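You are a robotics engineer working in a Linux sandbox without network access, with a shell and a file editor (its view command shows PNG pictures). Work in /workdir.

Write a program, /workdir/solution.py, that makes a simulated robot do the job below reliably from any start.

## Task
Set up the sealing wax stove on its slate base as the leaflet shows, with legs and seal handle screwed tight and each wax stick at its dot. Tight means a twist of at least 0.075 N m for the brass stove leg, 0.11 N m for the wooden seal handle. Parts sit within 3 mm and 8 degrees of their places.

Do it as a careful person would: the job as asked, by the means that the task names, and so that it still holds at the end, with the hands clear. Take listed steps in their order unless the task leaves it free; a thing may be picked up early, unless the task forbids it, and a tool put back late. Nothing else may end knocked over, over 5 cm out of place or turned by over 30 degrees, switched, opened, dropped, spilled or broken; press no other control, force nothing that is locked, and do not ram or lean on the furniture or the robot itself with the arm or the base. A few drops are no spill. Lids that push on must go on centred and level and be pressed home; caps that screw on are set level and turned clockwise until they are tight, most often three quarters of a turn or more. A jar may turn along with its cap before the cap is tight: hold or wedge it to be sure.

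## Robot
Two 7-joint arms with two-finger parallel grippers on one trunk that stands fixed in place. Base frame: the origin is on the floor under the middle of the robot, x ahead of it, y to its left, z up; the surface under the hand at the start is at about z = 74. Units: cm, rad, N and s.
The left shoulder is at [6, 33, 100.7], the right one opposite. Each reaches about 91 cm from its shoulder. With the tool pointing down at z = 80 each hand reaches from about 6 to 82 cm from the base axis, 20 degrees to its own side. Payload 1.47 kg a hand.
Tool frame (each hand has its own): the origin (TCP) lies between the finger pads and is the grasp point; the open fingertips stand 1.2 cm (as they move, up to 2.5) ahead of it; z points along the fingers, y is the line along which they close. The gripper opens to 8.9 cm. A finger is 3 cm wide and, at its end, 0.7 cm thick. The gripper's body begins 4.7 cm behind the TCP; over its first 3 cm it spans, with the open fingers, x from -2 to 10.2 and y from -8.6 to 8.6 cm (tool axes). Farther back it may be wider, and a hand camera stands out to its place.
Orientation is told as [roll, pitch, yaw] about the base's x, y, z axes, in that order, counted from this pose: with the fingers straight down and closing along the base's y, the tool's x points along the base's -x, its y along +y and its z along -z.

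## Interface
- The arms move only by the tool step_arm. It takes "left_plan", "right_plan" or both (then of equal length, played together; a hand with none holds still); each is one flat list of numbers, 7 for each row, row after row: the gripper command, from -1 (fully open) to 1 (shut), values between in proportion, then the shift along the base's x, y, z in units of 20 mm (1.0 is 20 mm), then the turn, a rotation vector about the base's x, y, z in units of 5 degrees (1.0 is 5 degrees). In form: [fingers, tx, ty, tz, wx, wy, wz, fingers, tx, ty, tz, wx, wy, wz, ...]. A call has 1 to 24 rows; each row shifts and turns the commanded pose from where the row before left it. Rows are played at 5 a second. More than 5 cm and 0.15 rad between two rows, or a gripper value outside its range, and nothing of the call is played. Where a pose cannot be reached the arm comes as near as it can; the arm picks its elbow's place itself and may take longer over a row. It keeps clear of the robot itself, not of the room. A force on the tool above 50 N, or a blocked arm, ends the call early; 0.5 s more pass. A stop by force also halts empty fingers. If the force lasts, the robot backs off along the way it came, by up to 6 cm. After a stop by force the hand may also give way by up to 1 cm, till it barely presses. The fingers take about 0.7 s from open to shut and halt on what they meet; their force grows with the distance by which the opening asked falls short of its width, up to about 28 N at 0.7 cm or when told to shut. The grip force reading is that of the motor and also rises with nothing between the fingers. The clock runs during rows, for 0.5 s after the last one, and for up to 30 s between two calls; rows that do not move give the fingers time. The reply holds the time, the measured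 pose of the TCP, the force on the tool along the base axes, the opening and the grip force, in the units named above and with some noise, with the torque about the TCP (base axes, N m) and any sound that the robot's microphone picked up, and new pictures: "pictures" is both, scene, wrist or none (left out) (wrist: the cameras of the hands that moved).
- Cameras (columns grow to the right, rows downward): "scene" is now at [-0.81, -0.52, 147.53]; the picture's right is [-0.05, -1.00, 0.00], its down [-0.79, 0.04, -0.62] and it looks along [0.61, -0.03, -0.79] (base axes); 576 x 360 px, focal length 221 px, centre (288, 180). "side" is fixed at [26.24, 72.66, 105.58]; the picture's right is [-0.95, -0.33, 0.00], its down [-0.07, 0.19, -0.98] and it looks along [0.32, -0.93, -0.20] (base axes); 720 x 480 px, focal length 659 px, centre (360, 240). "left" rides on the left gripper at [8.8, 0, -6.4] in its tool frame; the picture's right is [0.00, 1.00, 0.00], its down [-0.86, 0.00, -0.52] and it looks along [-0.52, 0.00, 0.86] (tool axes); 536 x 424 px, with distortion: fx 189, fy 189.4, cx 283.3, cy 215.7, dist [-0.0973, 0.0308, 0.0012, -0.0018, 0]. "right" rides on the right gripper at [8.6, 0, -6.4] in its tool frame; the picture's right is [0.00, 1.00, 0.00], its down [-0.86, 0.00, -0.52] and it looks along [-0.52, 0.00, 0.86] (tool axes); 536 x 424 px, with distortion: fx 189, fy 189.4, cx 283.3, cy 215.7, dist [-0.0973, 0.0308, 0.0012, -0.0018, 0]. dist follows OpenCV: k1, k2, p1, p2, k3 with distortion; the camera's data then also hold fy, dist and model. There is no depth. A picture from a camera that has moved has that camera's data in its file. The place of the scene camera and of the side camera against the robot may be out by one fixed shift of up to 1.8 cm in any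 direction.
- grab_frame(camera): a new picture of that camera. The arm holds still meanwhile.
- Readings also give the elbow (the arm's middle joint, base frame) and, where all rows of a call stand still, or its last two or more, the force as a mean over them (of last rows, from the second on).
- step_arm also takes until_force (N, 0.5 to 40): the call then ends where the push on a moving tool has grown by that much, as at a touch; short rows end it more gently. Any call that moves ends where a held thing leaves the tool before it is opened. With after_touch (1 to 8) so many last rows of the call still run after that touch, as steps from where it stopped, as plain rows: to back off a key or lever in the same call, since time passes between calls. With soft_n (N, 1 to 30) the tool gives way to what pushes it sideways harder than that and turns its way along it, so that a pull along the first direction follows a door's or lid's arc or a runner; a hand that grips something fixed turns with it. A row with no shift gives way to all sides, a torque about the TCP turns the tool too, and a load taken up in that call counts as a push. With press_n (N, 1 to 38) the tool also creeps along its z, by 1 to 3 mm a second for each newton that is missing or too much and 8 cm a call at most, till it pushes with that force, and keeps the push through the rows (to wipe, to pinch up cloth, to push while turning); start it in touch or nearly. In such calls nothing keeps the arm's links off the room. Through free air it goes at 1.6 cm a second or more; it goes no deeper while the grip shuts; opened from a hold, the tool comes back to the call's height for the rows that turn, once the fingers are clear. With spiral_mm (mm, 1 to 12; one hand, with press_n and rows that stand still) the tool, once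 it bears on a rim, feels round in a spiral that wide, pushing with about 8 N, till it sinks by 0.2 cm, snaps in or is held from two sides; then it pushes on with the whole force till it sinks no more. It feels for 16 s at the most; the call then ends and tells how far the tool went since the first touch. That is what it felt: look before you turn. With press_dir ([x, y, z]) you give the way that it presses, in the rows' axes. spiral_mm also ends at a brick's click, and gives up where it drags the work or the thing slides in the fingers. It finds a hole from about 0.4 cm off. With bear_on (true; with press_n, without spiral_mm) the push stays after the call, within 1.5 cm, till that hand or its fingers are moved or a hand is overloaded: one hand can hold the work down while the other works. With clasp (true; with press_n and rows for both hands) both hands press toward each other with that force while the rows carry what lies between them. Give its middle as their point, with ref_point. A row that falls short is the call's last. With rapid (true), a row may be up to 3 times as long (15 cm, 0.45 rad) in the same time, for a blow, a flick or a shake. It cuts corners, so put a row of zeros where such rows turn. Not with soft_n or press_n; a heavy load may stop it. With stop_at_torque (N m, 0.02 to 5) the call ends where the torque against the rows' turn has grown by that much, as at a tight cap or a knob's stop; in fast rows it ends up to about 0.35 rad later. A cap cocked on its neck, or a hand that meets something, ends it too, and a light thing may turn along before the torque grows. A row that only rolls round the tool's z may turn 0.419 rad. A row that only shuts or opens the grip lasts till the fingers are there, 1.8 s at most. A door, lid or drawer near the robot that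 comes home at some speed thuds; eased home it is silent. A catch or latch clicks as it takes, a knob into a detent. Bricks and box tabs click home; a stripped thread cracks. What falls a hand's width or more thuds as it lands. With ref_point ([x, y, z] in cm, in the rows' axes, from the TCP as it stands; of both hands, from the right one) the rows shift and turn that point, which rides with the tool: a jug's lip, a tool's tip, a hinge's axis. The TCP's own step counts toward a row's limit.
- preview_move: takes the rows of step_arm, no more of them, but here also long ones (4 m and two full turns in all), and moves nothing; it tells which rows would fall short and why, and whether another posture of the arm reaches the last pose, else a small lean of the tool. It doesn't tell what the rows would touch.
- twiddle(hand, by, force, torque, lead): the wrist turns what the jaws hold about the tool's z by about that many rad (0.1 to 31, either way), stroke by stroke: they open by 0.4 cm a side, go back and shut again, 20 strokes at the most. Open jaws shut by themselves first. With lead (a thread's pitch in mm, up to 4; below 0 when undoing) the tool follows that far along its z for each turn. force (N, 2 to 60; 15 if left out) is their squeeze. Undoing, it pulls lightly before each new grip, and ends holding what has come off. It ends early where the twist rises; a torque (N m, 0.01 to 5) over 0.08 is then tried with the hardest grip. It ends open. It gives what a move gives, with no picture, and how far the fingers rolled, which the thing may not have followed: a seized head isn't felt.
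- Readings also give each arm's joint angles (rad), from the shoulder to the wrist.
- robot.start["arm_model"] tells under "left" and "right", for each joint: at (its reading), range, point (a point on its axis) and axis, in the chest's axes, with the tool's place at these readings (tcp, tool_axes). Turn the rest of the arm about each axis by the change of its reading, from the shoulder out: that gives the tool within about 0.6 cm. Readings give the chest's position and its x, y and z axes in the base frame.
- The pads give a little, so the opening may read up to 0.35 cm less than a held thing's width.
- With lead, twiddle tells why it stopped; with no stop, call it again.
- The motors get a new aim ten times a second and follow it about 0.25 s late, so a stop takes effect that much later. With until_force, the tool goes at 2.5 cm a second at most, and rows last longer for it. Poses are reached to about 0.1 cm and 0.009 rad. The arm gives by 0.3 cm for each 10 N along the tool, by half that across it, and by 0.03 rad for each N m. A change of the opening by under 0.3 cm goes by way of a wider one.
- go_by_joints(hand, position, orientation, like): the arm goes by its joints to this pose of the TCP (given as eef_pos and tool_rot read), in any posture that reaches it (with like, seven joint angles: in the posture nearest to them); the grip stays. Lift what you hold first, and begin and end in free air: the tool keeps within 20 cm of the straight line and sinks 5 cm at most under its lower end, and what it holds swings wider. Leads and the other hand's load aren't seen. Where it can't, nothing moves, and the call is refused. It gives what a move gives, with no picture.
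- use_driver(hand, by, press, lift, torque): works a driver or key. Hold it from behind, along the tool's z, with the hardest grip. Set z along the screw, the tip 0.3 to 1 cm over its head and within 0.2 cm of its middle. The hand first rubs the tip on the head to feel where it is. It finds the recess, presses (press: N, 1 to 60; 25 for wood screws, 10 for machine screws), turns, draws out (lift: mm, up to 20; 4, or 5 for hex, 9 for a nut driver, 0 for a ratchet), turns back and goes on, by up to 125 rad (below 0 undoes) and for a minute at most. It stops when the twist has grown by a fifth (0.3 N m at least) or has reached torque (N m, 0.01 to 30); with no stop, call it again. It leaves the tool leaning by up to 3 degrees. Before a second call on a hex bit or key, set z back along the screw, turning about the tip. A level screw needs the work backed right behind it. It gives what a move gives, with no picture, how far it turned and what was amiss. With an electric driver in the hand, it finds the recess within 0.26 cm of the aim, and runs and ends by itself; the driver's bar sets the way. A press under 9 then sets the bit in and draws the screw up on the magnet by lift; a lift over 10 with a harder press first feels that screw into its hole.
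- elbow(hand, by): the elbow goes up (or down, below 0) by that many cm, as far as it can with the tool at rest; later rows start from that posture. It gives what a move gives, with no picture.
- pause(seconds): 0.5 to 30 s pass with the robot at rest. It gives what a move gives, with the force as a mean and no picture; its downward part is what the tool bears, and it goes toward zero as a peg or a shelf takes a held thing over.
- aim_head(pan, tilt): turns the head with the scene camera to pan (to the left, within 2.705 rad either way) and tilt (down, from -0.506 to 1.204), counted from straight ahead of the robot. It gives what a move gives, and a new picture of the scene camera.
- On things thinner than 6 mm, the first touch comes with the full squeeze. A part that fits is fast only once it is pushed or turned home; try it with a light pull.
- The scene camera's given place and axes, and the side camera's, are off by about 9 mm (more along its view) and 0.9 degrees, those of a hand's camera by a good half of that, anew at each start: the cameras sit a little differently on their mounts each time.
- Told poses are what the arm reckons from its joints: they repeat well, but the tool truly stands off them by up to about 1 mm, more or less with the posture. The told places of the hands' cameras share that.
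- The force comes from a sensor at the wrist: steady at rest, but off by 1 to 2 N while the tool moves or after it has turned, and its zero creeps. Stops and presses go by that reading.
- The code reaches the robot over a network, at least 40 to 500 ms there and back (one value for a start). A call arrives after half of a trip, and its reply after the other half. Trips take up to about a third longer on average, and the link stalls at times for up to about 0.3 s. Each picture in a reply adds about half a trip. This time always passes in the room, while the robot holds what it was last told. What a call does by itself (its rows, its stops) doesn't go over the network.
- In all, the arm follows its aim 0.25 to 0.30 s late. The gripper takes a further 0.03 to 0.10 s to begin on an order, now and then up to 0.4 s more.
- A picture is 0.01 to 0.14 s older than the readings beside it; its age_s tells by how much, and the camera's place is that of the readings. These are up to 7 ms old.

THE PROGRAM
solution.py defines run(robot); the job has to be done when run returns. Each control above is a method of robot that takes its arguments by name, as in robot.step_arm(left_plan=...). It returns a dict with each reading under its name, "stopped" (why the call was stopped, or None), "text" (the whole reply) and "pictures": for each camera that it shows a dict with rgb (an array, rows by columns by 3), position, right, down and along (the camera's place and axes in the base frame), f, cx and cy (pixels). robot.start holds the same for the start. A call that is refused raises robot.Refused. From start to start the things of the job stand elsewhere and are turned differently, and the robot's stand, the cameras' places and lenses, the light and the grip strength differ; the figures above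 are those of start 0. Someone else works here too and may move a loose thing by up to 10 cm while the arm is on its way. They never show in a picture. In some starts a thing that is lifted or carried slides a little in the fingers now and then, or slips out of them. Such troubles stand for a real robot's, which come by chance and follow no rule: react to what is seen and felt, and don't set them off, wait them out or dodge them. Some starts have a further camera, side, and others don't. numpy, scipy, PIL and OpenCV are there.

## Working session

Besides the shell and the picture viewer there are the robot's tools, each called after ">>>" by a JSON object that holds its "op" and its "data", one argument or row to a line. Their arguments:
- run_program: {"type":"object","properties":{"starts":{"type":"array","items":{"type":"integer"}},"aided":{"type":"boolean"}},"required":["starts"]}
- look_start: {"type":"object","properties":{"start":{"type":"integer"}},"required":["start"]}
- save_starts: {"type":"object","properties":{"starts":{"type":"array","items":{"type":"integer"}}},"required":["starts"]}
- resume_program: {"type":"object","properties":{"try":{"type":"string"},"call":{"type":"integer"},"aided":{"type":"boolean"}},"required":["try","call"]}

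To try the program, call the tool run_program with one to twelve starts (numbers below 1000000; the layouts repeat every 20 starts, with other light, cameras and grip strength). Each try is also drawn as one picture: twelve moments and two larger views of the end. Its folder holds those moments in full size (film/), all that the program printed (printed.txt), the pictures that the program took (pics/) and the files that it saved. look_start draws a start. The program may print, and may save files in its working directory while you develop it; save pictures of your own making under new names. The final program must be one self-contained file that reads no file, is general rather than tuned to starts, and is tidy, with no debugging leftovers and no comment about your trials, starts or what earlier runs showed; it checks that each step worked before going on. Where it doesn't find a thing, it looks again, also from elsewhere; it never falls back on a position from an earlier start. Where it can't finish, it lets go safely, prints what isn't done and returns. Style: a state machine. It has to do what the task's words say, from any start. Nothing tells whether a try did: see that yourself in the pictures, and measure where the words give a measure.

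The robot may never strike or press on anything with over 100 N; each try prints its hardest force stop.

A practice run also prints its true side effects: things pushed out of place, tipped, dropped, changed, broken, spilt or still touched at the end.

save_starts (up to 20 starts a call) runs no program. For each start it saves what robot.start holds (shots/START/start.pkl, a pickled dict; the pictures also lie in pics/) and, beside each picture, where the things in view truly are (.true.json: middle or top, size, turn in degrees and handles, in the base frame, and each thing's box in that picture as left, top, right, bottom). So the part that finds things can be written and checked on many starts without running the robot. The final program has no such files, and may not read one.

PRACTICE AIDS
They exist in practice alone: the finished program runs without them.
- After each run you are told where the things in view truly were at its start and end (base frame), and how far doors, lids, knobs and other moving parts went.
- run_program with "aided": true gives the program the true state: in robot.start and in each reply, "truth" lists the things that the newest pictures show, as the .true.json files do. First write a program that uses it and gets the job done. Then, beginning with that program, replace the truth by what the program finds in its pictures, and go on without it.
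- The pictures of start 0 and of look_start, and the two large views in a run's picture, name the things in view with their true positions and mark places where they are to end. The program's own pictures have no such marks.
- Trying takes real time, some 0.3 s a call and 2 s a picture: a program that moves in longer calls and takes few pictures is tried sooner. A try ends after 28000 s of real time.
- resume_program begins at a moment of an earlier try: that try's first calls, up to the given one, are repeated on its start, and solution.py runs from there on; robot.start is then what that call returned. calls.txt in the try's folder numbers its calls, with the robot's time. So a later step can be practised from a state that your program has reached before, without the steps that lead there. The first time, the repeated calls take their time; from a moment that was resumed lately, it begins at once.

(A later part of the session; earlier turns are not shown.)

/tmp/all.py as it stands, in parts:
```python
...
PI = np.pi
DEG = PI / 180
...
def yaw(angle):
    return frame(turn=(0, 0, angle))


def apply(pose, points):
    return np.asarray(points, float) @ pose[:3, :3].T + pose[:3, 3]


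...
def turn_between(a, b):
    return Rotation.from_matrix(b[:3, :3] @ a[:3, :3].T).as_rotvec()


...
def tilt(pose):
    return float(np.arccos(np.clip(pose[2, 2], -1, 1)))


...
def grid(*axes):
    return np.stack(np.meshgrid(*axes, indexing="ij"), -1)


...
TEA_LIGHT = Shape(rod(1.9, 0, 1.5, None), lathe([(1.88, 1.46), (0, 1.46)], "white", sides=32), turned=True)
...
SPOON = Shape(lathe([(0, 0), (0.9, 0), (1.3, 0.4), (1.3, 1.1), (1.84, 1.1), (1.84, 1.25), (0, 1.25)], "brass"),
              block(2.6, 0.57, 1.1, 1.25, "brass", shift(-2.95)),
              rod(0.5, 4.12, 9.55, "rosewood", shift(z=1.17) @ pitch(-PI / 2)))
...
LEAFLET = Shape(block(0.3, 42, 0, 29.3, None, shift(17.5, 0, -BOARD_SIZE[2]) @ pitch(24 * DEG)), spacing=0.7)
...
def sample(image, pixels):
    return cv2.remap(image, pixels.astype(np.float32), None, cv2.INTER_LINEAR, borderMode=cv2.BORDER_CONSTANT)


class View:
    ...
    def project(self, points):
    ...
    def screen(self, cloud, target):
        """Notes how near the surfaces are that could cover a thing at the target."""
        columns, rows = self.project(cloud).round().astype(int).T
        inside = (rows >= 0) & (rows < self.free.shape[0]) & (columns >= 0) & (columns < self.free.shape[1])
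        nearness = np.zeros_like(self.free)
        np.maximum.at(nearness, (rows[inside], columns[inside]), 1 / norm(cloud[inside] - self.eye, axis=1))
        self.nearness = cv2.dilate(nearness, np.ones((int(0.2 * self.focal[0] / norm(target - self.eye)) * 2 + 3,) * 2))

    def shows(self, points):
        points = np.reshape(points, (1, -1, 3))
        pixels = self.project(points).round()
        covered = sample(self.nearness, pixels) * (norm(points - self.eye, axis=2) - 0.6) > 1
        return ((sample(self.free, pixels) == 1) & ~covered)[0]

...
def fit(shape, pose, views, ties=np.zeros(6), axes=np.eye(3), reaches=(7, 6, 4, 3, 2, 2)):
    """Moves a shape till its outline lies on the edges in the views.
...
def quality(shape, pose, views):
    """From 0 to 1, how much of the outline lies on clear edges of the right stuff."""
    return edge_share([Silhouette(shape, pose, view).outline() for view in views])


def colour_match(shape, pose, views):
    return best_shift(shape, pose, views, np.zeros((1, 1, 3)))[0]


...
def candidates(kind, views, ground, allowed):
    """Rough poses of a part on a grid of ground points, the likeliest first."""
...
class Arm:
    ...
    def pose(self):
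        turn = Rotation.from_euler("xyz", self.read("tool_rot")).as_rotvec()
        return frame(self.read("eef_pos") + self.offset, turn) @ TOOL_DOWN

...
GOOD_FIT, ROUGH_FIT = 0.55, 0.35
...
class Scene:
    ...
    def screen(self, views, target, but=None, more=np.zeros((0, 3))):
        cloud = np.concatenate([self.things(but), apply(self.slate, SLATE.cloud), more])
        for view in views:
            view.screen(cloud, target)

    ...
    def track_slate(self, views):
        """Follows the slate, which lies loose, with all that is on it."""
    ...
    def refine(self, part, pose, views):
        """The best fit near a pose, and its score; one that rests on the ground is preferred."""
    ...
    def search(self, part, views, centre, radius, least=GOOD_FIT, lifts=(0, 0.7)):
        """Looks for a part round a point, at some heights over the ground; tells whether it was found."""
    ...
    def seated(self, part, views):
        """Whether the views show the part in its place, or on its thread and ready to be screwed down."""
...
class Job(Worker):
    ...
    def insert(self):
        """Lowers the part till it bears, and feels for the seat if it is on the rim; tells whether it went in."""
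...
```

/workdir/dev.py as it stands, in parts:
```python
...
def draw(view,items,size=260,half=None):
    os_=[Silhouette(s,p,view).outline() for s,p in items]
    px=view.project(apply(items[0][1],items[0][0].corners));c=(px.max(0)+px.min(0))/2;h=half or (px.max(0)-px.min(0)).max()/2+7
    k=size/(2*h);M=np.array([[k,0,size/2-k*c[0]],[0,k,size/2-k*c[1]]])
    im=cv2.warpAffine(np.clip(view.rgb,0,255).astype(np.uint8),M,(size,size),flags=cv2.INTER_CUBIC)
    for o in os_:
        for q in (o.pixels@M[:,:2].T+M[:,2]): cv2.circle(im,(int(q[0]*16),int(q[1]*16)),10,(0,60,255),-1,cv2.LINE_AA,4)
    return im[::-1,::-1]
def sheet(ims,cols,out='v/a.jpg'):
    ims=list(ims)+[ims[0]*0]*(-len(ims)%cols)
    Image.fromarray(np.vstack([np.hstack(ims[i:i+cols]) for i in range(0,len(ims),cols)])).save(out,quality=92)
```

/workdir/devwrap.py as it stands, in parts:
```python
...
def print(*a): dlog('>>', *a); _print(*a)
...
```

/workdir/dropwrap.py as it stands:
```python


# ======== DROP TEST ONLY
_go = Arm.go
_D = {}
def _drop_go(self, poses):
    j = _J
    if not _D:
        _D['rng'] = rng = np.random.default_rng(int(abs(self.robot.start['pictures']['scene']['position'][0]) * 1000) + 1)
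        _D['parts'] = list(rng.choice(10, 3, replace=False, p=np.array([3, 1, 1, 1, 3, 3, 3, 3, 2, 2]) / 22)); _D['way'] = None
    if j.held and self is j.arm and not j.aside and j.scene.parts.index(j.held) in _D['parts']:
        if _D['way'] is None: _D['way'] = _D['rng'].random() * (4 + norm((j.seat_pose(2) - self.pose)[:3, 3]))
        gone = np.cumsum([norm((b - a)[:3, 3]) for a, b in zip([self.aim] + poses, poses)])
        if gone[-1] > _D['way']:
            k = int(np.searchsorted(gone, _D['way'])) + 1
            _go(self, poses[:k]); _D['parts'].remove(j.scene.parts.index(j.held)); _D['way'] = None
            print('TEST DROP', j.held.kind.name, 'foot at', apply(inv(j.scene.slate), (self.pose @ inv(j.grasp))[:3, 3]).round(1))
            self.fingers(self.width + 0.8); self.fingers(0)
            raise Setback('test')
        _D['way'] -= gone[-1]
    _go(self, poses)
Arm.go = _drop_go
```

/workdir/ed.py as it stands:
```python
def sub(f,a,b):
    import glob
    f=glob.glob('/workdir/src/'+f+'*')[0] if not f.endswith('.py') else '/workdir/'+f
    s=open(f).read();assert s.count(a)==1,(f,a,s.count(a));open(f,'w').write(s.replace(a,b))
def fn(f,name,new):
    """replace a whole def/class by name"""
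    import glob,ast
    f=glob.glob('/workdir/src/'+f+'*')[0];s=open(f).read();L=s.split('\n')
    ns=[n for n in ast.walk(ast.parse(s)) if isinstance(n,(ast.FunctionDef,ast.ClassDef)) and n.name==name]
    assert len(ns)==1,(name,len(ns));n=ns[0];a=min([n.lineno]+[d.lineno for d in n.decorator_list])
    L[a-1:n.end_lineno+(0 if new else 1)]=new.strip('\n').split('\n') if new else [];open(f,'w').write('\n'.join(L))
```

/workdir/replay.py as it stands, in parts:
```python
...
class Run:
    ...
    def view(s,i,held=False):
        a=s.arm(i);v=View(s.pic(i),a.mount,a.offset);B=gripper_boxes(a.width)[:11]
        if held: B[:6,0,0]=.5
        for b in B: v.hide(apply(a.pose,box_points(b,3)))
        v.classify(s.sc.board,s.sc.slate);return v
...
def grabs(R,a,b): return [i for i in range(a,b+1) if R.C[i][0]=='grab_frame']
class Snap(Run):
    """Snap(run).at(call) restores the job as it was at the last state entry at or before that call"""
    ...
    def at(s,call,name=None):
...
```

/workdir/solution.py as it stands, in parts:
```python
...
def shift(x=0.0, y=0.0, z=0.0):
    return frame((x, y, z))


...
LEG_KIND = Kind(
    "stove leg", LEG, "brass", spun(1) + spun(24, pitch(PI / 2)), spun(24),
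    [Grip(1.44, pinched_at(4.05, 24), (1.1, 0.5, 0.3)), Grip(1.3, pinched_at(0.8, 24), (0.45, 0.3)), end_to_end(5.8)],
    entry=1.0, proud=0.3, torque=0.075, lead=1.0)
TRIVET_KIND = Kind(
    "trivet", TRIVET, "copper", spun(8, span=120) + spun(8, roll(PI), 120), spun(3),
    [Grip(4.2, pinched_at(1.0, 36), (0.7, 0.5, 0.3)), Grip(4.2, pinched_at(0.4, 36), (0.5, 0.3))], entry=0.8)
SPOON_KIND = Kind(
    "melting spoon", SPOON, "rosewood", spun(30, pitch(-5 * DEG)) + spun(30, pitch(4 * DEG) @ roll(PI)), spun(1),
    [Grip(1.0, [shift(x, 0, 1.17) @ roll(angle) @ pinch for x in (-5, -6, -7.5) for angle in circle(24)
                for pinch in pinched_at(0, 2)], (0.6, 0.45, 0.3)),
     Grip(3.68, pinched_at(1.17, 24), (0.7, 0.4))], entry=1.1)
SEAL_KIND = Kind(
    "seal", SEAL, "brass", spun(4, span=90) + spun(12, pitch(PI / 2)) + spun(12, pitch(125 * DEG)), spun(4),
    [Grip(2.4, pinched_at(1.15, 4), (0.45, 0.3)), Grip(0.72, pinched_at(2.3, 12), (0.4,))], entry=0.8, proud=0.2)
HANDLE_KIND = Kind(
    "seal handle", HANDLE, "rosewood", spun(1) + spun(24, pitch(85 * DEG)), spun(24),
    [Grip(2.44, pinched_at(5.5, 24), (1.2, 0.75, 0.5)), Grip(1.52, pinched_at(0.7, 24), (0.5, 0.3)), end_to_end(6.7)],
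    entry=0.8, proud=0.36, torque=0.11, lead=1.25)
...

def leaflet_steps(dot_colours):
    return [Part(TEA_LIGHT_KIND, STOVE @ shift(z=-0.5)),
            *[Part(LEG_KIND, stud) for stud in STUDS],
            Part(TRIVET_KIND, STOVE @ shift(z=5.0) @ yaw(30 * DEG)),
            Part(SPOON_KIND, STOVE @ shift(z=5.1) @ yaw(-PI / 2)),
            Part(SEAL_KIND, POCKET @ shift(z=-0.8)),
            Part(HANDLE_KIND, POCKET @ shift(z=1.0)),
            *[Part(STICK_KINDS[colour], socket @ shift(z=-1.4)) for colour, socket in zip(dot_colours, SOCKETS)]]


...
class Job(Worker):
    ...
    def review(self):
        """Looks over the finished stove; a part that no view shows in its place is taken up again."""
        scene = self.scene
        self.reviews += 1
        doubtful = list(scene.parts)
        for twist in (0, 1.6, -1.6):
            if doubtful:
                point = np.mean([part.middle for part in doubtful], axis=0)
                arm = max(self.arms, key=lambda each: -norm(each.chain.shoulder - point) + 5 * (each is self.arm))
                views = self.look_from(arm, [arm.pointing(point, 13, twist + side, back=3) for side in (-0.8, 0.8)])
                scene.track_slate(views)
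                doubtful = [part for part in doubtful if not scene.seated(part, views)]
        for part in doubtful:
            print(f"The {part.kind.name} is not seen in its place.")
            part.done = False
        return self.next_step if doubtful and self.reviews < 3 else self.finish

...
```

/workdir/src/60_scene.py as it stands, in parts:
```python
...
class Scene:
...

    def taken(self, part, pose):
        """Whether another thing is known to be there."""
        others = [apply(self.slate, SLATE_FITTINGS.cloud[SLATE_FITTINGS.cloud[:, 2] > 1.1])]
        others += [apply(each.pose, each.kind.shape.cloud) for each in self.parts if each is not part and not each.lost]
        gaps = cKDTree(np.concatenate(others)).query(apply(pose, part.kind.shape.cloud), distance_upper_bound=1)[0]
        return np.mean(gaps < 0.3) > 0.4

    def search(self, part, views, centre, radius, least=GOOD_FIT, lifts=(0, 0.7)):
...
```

```bash
cd /workdir && cat > /tmp/a.py <<'E'
import sys;sys.path.insert(0,'/workdir')
from replay import *
ims=[]
for run in('015_start30',):
    R=Snap(run);true=[d for i,st,d in R.S if st=='pick'][0]['parts'][0][0];j=R.at(26);sc=j.scene;p=sc.parts[0]
    g=grabs(R,5,26);vs=[R.view(i) for i in(g[0],g[1],g[5],g[6])]
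    spots = grid(np.arange(-22, 30, 0.25), np.arange(-55, 55, 0.25), [0])[:, :, 0]
    ground = apply(sc.board, spots);ground[..., 2] = sc.ground(ground)+.7
    al=~((spots[..., 0] > LEAFLET.cloud[:, 0].min()) & (abs(spots[..., 1]) < LEAFLET.cloud[:, 1].max()))
    for c,q in candidates(p.kind,vs,ground,al)[:7]:
        s,f=sc.refine(p,q,vs);print(round(c,2),q[:3,3],round(tilt(q)/DEG),'>',round(s,2),f[:3,3],round(tilt(f)/DEG),round(colour_match(TEA_LIGHT,f,vs),2))
        if norm(q[:3,3]-true[:3,3])<3:
            for k in range(4):
                f=fit(TEA_LIGHT,f,vs,reaches=(6,4,3,2,2));print('    ',f[:3,3],tilt(f)/DEG,quality(TEA_LIGHT,f,vs))
sheet([np.clip(v.rgb,0,255).astype(np.uint8) for v in vs[1:3]],2)
E
python3 /tmp/a.py
```

```text
0.38 [37.29  8.62 74.72] 0 > 0.4 [37.29  8.76 75.09] 11 0.3
     [37.4   8.96 75.37] 17.715137889678815 0.4535850544634067
     [37.48  9.02 75.48] 19.688802416290812 0.45473123818539196
     [37.51  9.07 75.55] 21.55577216573677 0.4547748600170547
     [37.52  9.07 75.58] 22.014201705377967 0.4585449482000607
0.3 [ 70.7  -14.83  74.72] 0 > 0.29 [ 70.95 -15.1   74.02] 0 0.22
0.27 [36.63  9.23 76.59] 90 > 0.34 [37.08  8.82 77.21] 79 0.27
     [37.32  8.57 77.52] 77.32266020276394 0.38733365204437803
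     [37.48  8.45 77.78] 80.06350716536832 0.3949742219041581
     [37.55  8.39 77.89] 81.62577447902851 0.39886655738952376
     [37.61  8.33 77.99] 83.77667504745929 0.401037539562713
0.2 [ 70.84 -12.91  76.59] 90 > 0.38 [ 70.79 -12.62  76.71] 91 0.2
0.16 [ 70.46 -11.61  76.59] 90 > 0.47 [ 71.04 -10.5   75.89] 90 0.2
0.15 [ 70.55 -22.54  76.59] 90 > 0.56 [ 70.83 -22.21  76.59] 93 0.27
0.15 [ 70.56 -25.54  76.59] 90 > 0.56 [ 70.84 -25.31  76.63] 93 0.27
```

View /workdir/v/a.jpg

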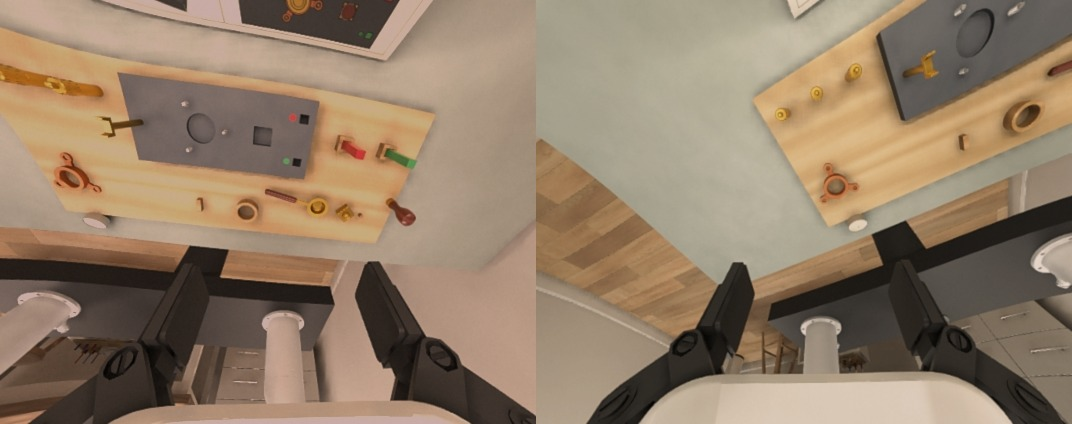

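```bash
cd /workdir && cat > /tmp/e.py <<'E'
import sys;sys.path.insert(0,'/workdir')
from ed import *
sub('60','''        spots = grid(np.arange(-22, 30, 0.25), np.arange(-55, 55, 0.25), [0])[:, :, 0]
        ground = apply(self.board, spots)
        ground[..., 2] = self.ground(ground)
        under_leaflet = (spots[..., 0] > LEAFLET.cloud[:, 0].min()) & (abs(spots[..., 1]) < LEAFLET.cloud[:, 1].max())
        allowed = ~under_leaflet & (norm((ground - centre)[..., :2], axis=-1) < radius)
''','''        ground = apply(self.board, grid(np.arange(-24, 30, 0.25), np.arange(-55, 55, 0.25), [0])[:, :, 0])
        ground[..., 2] = self.ground(ground)
        allowed = ~self.under_leaflet(ground) & (norm((ground - centre)[..., :2], axis=-1) < radius)
''')
sub('60','''        return np.mean(gaps < 0.3) > 0.4
''','''        return np.mean(gaps < 0.3) > 0.4 or self.under_leaflet(apply(pose, part.kind.shape.middle))
''')
sub('60','''    def taken(self''','''    def under_leaflet(self, points):
        x, y, _ = np.moveaxis(apply(inv(self.board), points), -1, 0)
        return (x > LEAFLET.cloud[:, 0].min()) & (abs(y) < LEAFLET.cloud[:, 1].max())

    def taken(self''')
E
python3 /tmp/e.py; cat > /tmp/a.py <<'E'
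import sys;sys.path.insert(0,'/workdir')
from replay import *
for run in('016_start67','015_start30','014_start30','016_start70'):
    R=Snap(run);true=[d for i,st,d in R.S if st=='pick'][0]['parts'][0][0];j=R.at(26);sc=j.scene;p=sc.parts[0]
    g=grabs(R,5,26);vs=[R.view(i) for i in(g[0],g[1],g[5],g[6])];p.lost=True
    print(sc.search(p,vs,sc.board[:3,3],np.inf,ROUGH_FIT),p.pose[:3,3],true[:3,3])
E
python3 /tmp/a.py; echo; echo "weakest seated scores / failures:"; grep -H "seated" runs/01[456]*/log.txt | python3 -c "
import sys,re,collections
import numpy as np
D=collections.defaultdict(list)
for l in sys.stdin:
    m=re.search(r'runs/(\S+)/log.txt:\s+seated (.*) (True|False) \[(.*?)\] off seat \[(.*?)\].* err \[(.*?)\]',l)
    if not m: continue
    q=np.mean([float(x) for x in m[4].split()]);e=np.array([float(x) for x in m[5].split()])-[float(x) for x in m[6].split()]
    if m[3]=='True': D[m[2]].append(round(q,2))
    elif np.abs(e).max()<0.45: print('false negative?',l.strip()[5:150])
for k,v in D.items(): print(k,len(v),[float(x) for x in sorted(v)[:6]])
"; grep -c "review" runs/01[56]*/log.txt | grep -v ":1$"
```

```text
True [48.48 16.91 74.58] [48.72 16.87 74.7 ]
True [37.29  8.76 75.09] [38.56  8.7  74.74]
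True [37.45  8.82 74.94] [38.64  8.63 74.45]
True [38.7   8.56 74.61] [38.65  8.54 74.61]

weakest seated scores / failures:
false negative? 014_start21/log.txt:    seated melting spoon False [0.7  0.85] off seat [ 0.16 -0.05  0.16] at [ 47.86 -10.36  83.19] tilt 0.0 err [-0.04 -0.06  
false negative? 014_start38/log.txt:    seated melting spoon False [0.32 0.46] off seat [ 0.1  -0.07  0.1 ] at [67.73 -0.43 83.13] tilt 0.2 err [-0.07 -0.13  0.0
false negative? 015_start34/log.txt:    seated melting spoon False [0.73 0.67] off seat [ 0.03 -0.07  0.1 ] at [57.72  4.61 83.13] tilt 0.0 err [ 0.02 -0.09  0.0
false negative? 015_start44/log.txt:    seated seal False [0.27 0.34] off seat [-0.02 -0.02  0.05] at [52.63 -7.88 77.65] tilt 0.0 err [0.03 0.02 0.05] true tilt
false negative? 015_start45/log.txt:    seated melting spoon False [0.56 0.56] off seat [-0.08  0.01  0.16] at [62.67 -0.39 83.19] tilt 0.0 err [0.07 0.01 0.09] 
false negative? 015_start46/log.txt:    seated melting spoon False [0.73 0.58] off seat [ 0.   -0.06  0.09] at [52.65 -0.35 83.13] tilt 0.0 err [-0.05  0.05  0.0
false negative? 015_start48/log.txt:    seated melting spoon False [0.7  0.66] off seat [-0.   -0.01  0.1 ] at [67.64  9.67 83.13] tilt 0.0 err [ 0.04 -0.13  0.0
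false negative? 016_start53/log.txt:    seated stove leg False [0.39 0.08] off seat [ 0. -0. -0.] at [64.65  7.47 80.  ] tilt 0.0 err [ 0.05 -0.03 -0.  ] true ti
false negative? 016_start53/log.txt:    seated stove leg False [0.64 0.81] off seat [ 0. -0. -0.] at [64.61  7.43 80.  ] tilt 0.0 err [ 0.01 -0.07  0.  ] true ti
false negative? 016_start59/log.txt:    seated seal False [0.22 0.49] off seat [ 0.04 -0.02  0.06] at [57.72 -7.77 77.66] tilt 0.0 err [ 0.02 -0.07  0.06] true t
false negative? 016_start67/log.txt:    seated melting spoon False [0.7  0.46] off seat [ 0.02 -0.16  0.03] at [67.57 -0.41 83.06] tilt 0.0 err [-0.03 -0.11 -0.0
false negative? 016_start67/log.txt:    seated seal False [0.3  0.36] off seat [ 0.04 -0.01  0.06] at [ 67.7  -12.72  77.66] tilt 0.0 err [-0.   -0.02  0.06] tru
false negative? 016_start71/log.txt:    seated stove leg False [0.48 0.12] off seat [-0.  0.  0.] at [ 59.82 -12.51  80.  ] tilt 0.0 err [ 0.02 -0.01  0.  ] true
false negative? 016_start71/log.txt:    seated seal False [0.29 0.43] off seat [ 0.02 -0.03  0.06] at [ 62.77 -22.84  77.66] tilt 0.0 err [ 0.07 -0.04  0.06] tru
tea light 58 [0.52, 0.57, 0.68, 0.7, 0.73, 0.73]
trivet 58 [0.48, 0.59, 0.62, 0.62, 0.63, 0.64]
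melting spoon 57 [0.5, 0.54, 0.57, 0.57, 0.58, 0.66]
seal 56 [0.34, 0.38, 0.42, 0.44, 0.48, 0.48]
red wax stick 54 [0.78, 0.79, 0.79, 0.8, 0.8, 0.8]
green wax stick 54 [0.74, 0.75, 0.76, 0.76, 0.77, 0.78]
stove leg 99 [0.27, 0.31, 0.32, 0.35, 0.36, 0.36]
seal handle 27 [0.67, 0.68, 0.7, 0.72, 0.72, 0.72]
runs/015_start29/log.txt:0
```

```bash
cd /workdir && cat > /tmp/a.py <<'E'
import sys;sys.path.insert(0,'/workdir')
from replay import *
def ratio(upright,views):
    out=[]
    for view in views:
        eye = apply(inv(upright), view.eye)
        facing = upright @ yaw(np.arctan2(-eye[1], -eye[0]))
        rings = [apply(facing, [(radius * np.cos(a), radius * np.sin(a), z) for a in np.linspace(-arc, arc, 19)]) for radius, z, arc in ((1.17, 0.92, 0.7), (1.52, 1.25, PI))]
        g = [np.median(sample(view.rgb, view.project(ring)[None])[0, :, 1]) for ring in rings]
        out.append(g[0]/g[1] if eye[2] > 0.35 * norm(eye) and all(view.shows(ring).mean() > 0.6 for ring in rings) else np.nan)
    return np.array(out)
ims=[];rs=[]
for d in sorted(glob.glob('runs/01[456]*')):
    run=d[5:];R=Snap(run)
    for k,(i,st,s) in enumerate(R.S):
        if st=='review' or st=='locate' and s['part']==5 and R.S[k-1][1]=='seat':
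            j=R.at(i,st);sc=j.scene;p=sc.parts[5];vs=[R.view(g) for g in grabs(R,i+1,R.S[k+1][0])[:2]];sc.track_slate(vs)
            seat=sc.slate@p.seat;sc.screen(vs,seat[:3,3],p)
            level = fit(SPOON, seat, vs, ties=(5, 5, 5, 3000, 3000, 30), reaches=(4, 3, 2, 2));free=fit(SPOON,level,vs)
            ok=sc.seated(p,vs);rs.append(np.nanmean(ratio(level,vs)))
            if not ok:
                print(run,st,'q',round(quality(SPOON,level,vs),2),round(quality(SPOON,free,vs),2),'tilt',round(tilt(free)/DEG),turn_between(level,free)/DEG,'miss',(level-seat)[:3,3],'ratio',ratio(level,vs))
                ims+=[draw(v,[(SPOON,level)],240) for v in vs]
print(np.sort(rs)[-10:])
sheet(ims,6)
E
python3 /tmp/a.py
```

```text
014_start21 review q 0.75 0.78 tilt 5 [-1.58  4.88  0.48] miss [ 0.19 -0.06  0.22] ratio [0.76 0.31]
014_start38 locate q 0.4 0.49 tilt 5 [ 4.38  2.05 -0.45] miss [ 0.04 -0.02 -0.01] ratio [0.28 0.42]
015_start34 review q 0.77 0.79 tilt 2 [-1.22  1.14  0.4 ] miss [ 0.06 -0.1   0.2 ] ratio [0.7  0.41]
015_start45 review q 0.82 0.84 tilt 2 [-1.5  -1.32  0.43] miss [-0.12 -0.06  0.24] ratio [0.65 0.32]
015_start46 review q 0.78 0.77 tilt 1 [-0.51 -0.96  0.13] miss [ 0.01 -0.1   0.23] ratio [0.63 0.41]
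015_start48 review q 0.73 0.76 tilt 2 [-1.5   0.95  0.35] miss [0.01 0.01 0.23] ratio [0.57 0.32]
016_start67 review q 0.68 0.72 tilt 10 [ 1.57 10.08  0.07] miss [ 0.09 -0.18  0.23] ratio [0.76 0.32]
[0.54 0.54 0.54 0.55 0.55 0.56 0.56 0.56 0.58 0.64]
```

View /workdir/v/a.jpg

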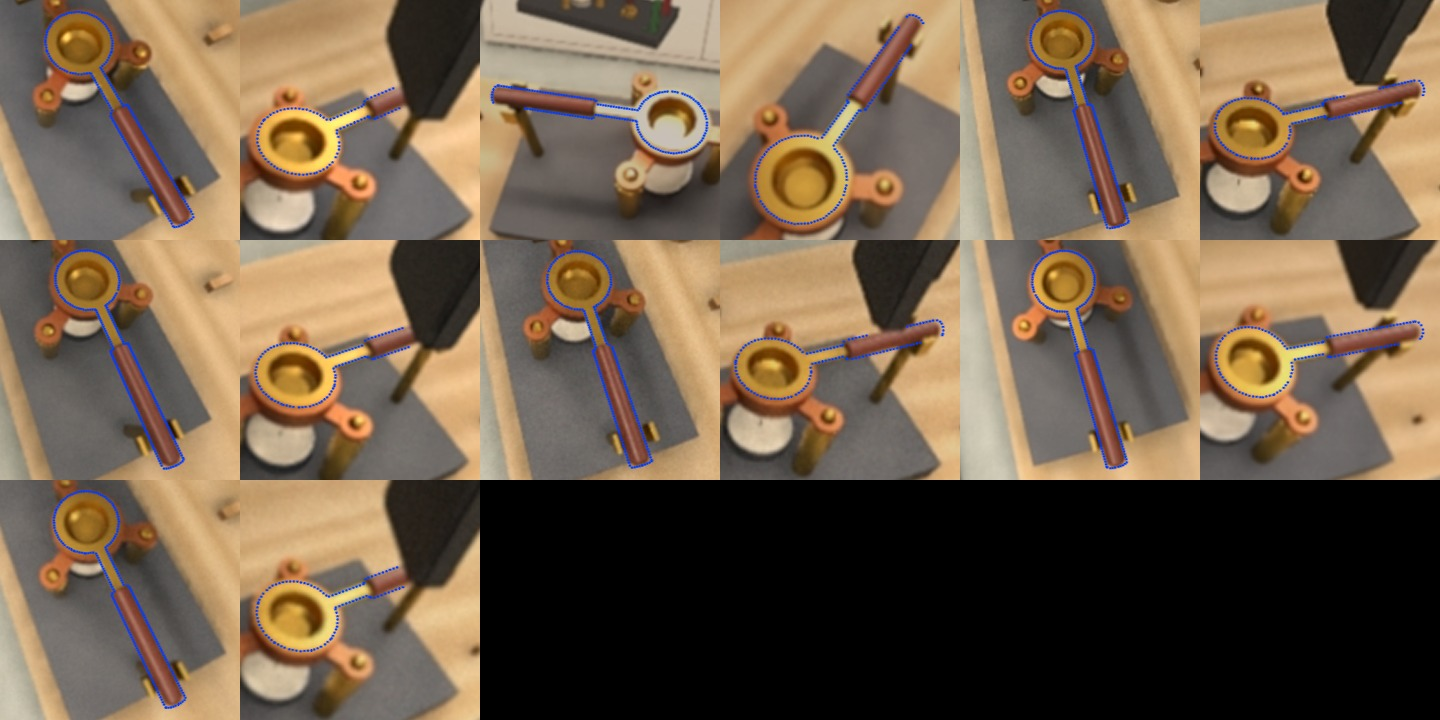

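```bash
cd /workdir && for n in "melting spoon" trivet "tea light" "seal$" "red wax"; do echo "$n: $(grep -h -A6 "seat $n" runs/01[56]*/log.txt | grep "sunk True" | sed 's/.*\] \[\(.*\)\] F.*/\1/' | awk '{print $3}' | sort -n | tr '\n' ' ')"; done; cat > /tmp/e.py <<'E'
import sys;sys.path.insert(0,'/workdir')
from ed import *
sub('27','shift(z=5.1) @ yaw(-PI / 2)','shift(z=5.2) @ yaw(-PI / 2)')
sub('27','''

def leaflet_steps''','''
BEARS = {LEG_KIND: SPOON_KIND, TRIVET_KIND: SPOON_KIND, SEAL_KIND: HANDLE_KIND}


def leaflet_steps''')
sub('80','''                doubtful = [part for part in doubtful if not scene.seated(part, views)]
''','''                doubtful = [part for part in doubtful if not scene.seated(part, views)]
                kinds = [part.kind for part in doubtful]  # a part in its place vouches for those that bear it
                doubtful = [part for part in doubtful if BEARS.get(part.kind, part.kind) in kinds]
''')
E
python3 /tmp/e.py; ./build.sh; awk 'length>120{print FILENAME": "FNR": "$0}' src/*.py; cat src/20*; python3 -m pyflakes solution.py 2>&1 | head; cat build.sh
```

```text
melting spoon: 0.06 0.06 0.06 0.06 0.06 0.08 0.08 0.08 0.08 0.08 0.09 0.1 0.1 0.1 0.11 0.15 0.16 0.18 0.19 0.22 0.23 0.3 0.36 
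trivet: -0.23 -0.01 -0. -0. -0. -0. 0. 0.01 0.01 0.03 0.03 0.03 0.03 0.04 0.04 0.04 0.05 0.06 0.06 0.06 0.07 0.08 0.11 0.12 
tea light: -0.14 -0.07 -0.05 -0.04 -0.03 -0.02 -0.02 -0.01 -0.01 -0. 0. 0.01 0.01 0.02 0.03 0.05 0.05 0.06 0.07 0.08 0.09 0.1 0.19 
seal$: -0.02 -0.02 -0.01 0.03 0.04 0.05 0.05 0.06 0.06 0.07 0.07 0.07 0.07 0.08 0.1 0.11 0.11 0.12 0.12 0.13 0.13 0.13 0.14 
red wax: -0.04 -0.04 -0.03 -0.03 -0.02 -0.02 -0.02 -0.02 -0.01 -0.01 -0.01 -0.01 -0.01 -0.01 0. 0. 0. 0.01 0.01 0.01 0.1 0.11 0.13 
built 0.5 s
src/30_vision.py: 210:         rows = [outline.equations(reach, pose[:3, 3]) for view in views for outline in slate_outlines(view, pose, marks)]
src/60_scene.py: 182:         level = fit(kind.shape, nudged(seat, UP * rise / 2), views, ties=(5, 5, 5, 3000, 3000, 30), reaches=(4, 3, 2, 2))
src/70_planner.py: 78:             if clearance(grasp, nearly_shut[:2], kind.shape.cloud) < 0.1 or clearance(grasp, nearly_shut, kind.shape.corners) < 0.1:
src/80_job.py: 211:             colours = max(itertools.permutations(STICK_KINDS), key=lambda order: quality(slate_marks(order), slate, views))
src/80_job.py: 273:         return norm(part.middle - point) < 13 and all(sample(view.free, at).all() for view, at in zip(self.views, pixels))
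# ---------------------------------------------------------------- shapes

def lathe(profile, stuff, place=np.eye(4), sides=20):
    """The faces of a (radius, height) profile turned about z, with the stuff that they show."""
    angles = circle(sides) + PI / sides
    rings = apply(place, [[(r * np.cos(a), r * np.sin(a), z) for a in angles] for r, z in profile])
    onward = np.roll(rings, -1, axis=1)
    return np.stack([rings[:-1], onward[:-1], onward[1:], rings[1:]], 2).reshape(-1, 4, 3), stuff


def rod(radius, low, high, stuff, place=np.eye(4)):
    return lathe([(0, low), (radius, low), (radius, high), (0, high)], stuff, place)


def hoop(inner, outer, low, high, stuff, place=np.eye(4)):
    return lathe([(inner, low), (outer, low), (outer, high), (inner, high), (inner, low)], stuff, place)


def block(length, width, low, high, stuff, place=np.eye(4)):
    stretch = np.diag([length / np.sqrt(2), width / np.sqrt(2), 1, 1])
    return lathe([(0, low), (1, low), (1, high), (0, high)], stuff, place @ stretch, 4)


class Shape:
    """A thing's surface. Pieces without stuff take up room, but are not looked for in pictures."""

    def __init__(self, *pieces, spacing=0.25, turned=False):
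        self.turned = turned
        self.corners = np.unique(np.concatenate([quads for quads, _ in pieces]).reshape(-1, 3).round(4), axis=0)
        cloud = np.concatenate([self.sprinkle(quad, spacing) for quads, _ in pieces for quad in quads])
        self.cloud = cloud[np.unique((cloud / spacing * 1.5).round(), axis=0, return_index=True)[1]]
        self.middle = self.cloud.mean(0)
        shown = [(quad, stuff, number) for number, (quads, stuff) in enumerate(pieces) if stuff for quad in quads]
        if not shown:
            return
        self.faces = np.array([quad for quad, _, _ in shown])
        self.stuff = np.array([STUFFS.index(stuff) for _, stuff, _ in shown])
        self.centres = self.faces.mean(1)
        self.normals = np.cross(self.faces[:, 2] - self.faces[:, 0], self.faces[:, 3] - self.faces[:, 1])
        sharing = {}
        for face, (quad, _, number) in enumerate(shown):
            ends = [tuple(corner) for corner in quad.round(4)]
            for a, b in zip(ends, ends[1:] + ends[:1]):
                if a != b:
                    sharing.setdefault((number, *sorted((a, b))), []).append(face)
        self.edges = np.array([key[1:] for key in sharing])
        self.neighbours = np.array([(faces + [-1])[:2] for faces in sharing.values()])

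    @staticmethod
    def sprinkle(quad, spacing):
        a, b, c, d = quad
        u = np.linspace(0, 1, int(max(norm(b - a), norm(c - d)) / spacing) + 2)[:, None, None]
        v = np.linspace(0, 1, int(norm(d - a) / spacing) + 2)[None, :, None]
        return ((a + (b - a) * u) * (1 - v) + (d + (c - d) * u) * v).reshape(-1, 3)


python3.13: No module named pyflakes
#!/bin/bash
cd /workdir; cat src/*.py > solution.py
if [ "$1" = dev ]; then cat devwrap.py >> solution.py; fi
if [ "$1" = drop ]; then cat devwrap.py dropwrap.py >> solution.py; fi
python3 -c "import time;t=time.time();import solution;print('built',round(time.time()-t,1),'s')"
```

```bash
cd /workdir && ls && wc -l src/*.py solution.py && awk 'length>120{print FILENAME": "FNR": "$0}' src/*.py; cat build.sh
```

```text
L.sh
ba0.py
build.sh
cal007.pkl
cam0.py
d1.py
d10.py
d2.py
d3.py
d4.py
d5.py
d6.py
d7.py
d8.py
d9.py
dev.py
devwrap.py
dropwrap.py
e1.py
e10.py
e11.py
e12.py
e13.py
e14.py
e2.py
e3.py
e4.py
e5.py
e6.py
e7.py
e8.py
e9.py
ed.py
endcheck.py
fit007.pkl
kin.py
lg.sh
lib0.py
lib1.py
mock.py
mont.py
mount2_left.npy
mount2_right.npy
pics
plantest.py
prof.py
replay.py
rp.py
runs
sc007.pkl
shots
solution.py
spoons.pkl
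src
start0
t2.py
tk.py
truth.py
v
    95 src/10_geom.py
    38 src/15_colours.py
    56 src/20_shapes.py
    42 src/25_models.py
    92 src/27_kinds.py
   349 src/30_vision.py
    38 src/40_gripper.py
   227 src/50_arm.py
   192 src/60_scene.py
   115 src/70_planner.py
   561 src/80_job.py
  1805 solution.py
  3610 total
src/30_vision.py: 210:         rows = [outline.equations(reach, pose[:3, 3]) for view in views for outline in slate_outlines(view, pose, marks)]
src/60_scene.py: 182:         level = fit(kind.shape, nudged(seat, UP * rise / 2), views, ties=(5, 5, 5, 3000, 3000, 30), reaches=(4, 3, 2, 2))
src/70_planner.py: 78:             if clearance(grasp, nearly_shut[:2], kind.shape.cloud) < 0.1 or clearance(grasp, nearly_shut, kind.shape.corners) < 0.1:
src/80_job.py: 211:             colours = max(itertools.permutations(STICK_KINDS), key=lambda order: quality(slate_marks(order), slate, views))
src/80_job.py: 273:         return norm(part.middle - point) < 13 and all(sample(view.free, at).all() for view, at in zip(self.views, pixels))
#!/bin/bash
cd /workdir; cat src/*.py > solution.py
if [ "$1" = dev ]; then cat devwrap.py >> solution.py; fi
if [ "$1" = drop ]; then cat devwrap.py dropwrap.py >> solution.py; fi
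python3 -c "import time;t=time.time();import solution;print('built',round(time.time()-t,1),'s')"
```

```bash
cd /workdir; grep -n "spin\|\.sense\|def sense\|wrap(" src/*.py
```

```text
src/10_geom.py:76:def wrap(angle):
src/50_arm.py:14:        self.shoulder, self.sense = self.points[0], np.sign(self.axes[6] @ self.tool[:3, 2])
src/50_arm.py:48:                           self.twist(pose) * self.sense])
src/50_arm.py:215:def line(a, b, stride, spin=0.0):
src/50_arm.py:216:    """Poses from a to b; the turn about the tool's z goes the way round that is nearest to spin."""
src/50_arm.py:218:    twist = spin + wrap(turn_between(nudged(a, turn=lean), b) @ b[:3, 2] - spin)
src/60_scene.py:125:        if shape.turned:  # a round part keeps the spin about its axis that it was given
src/80_job.py:124:        wanted = wrap(arm.chain.twist(arm.pose) + 2.0 * (part.tries % 3 == 2))
```

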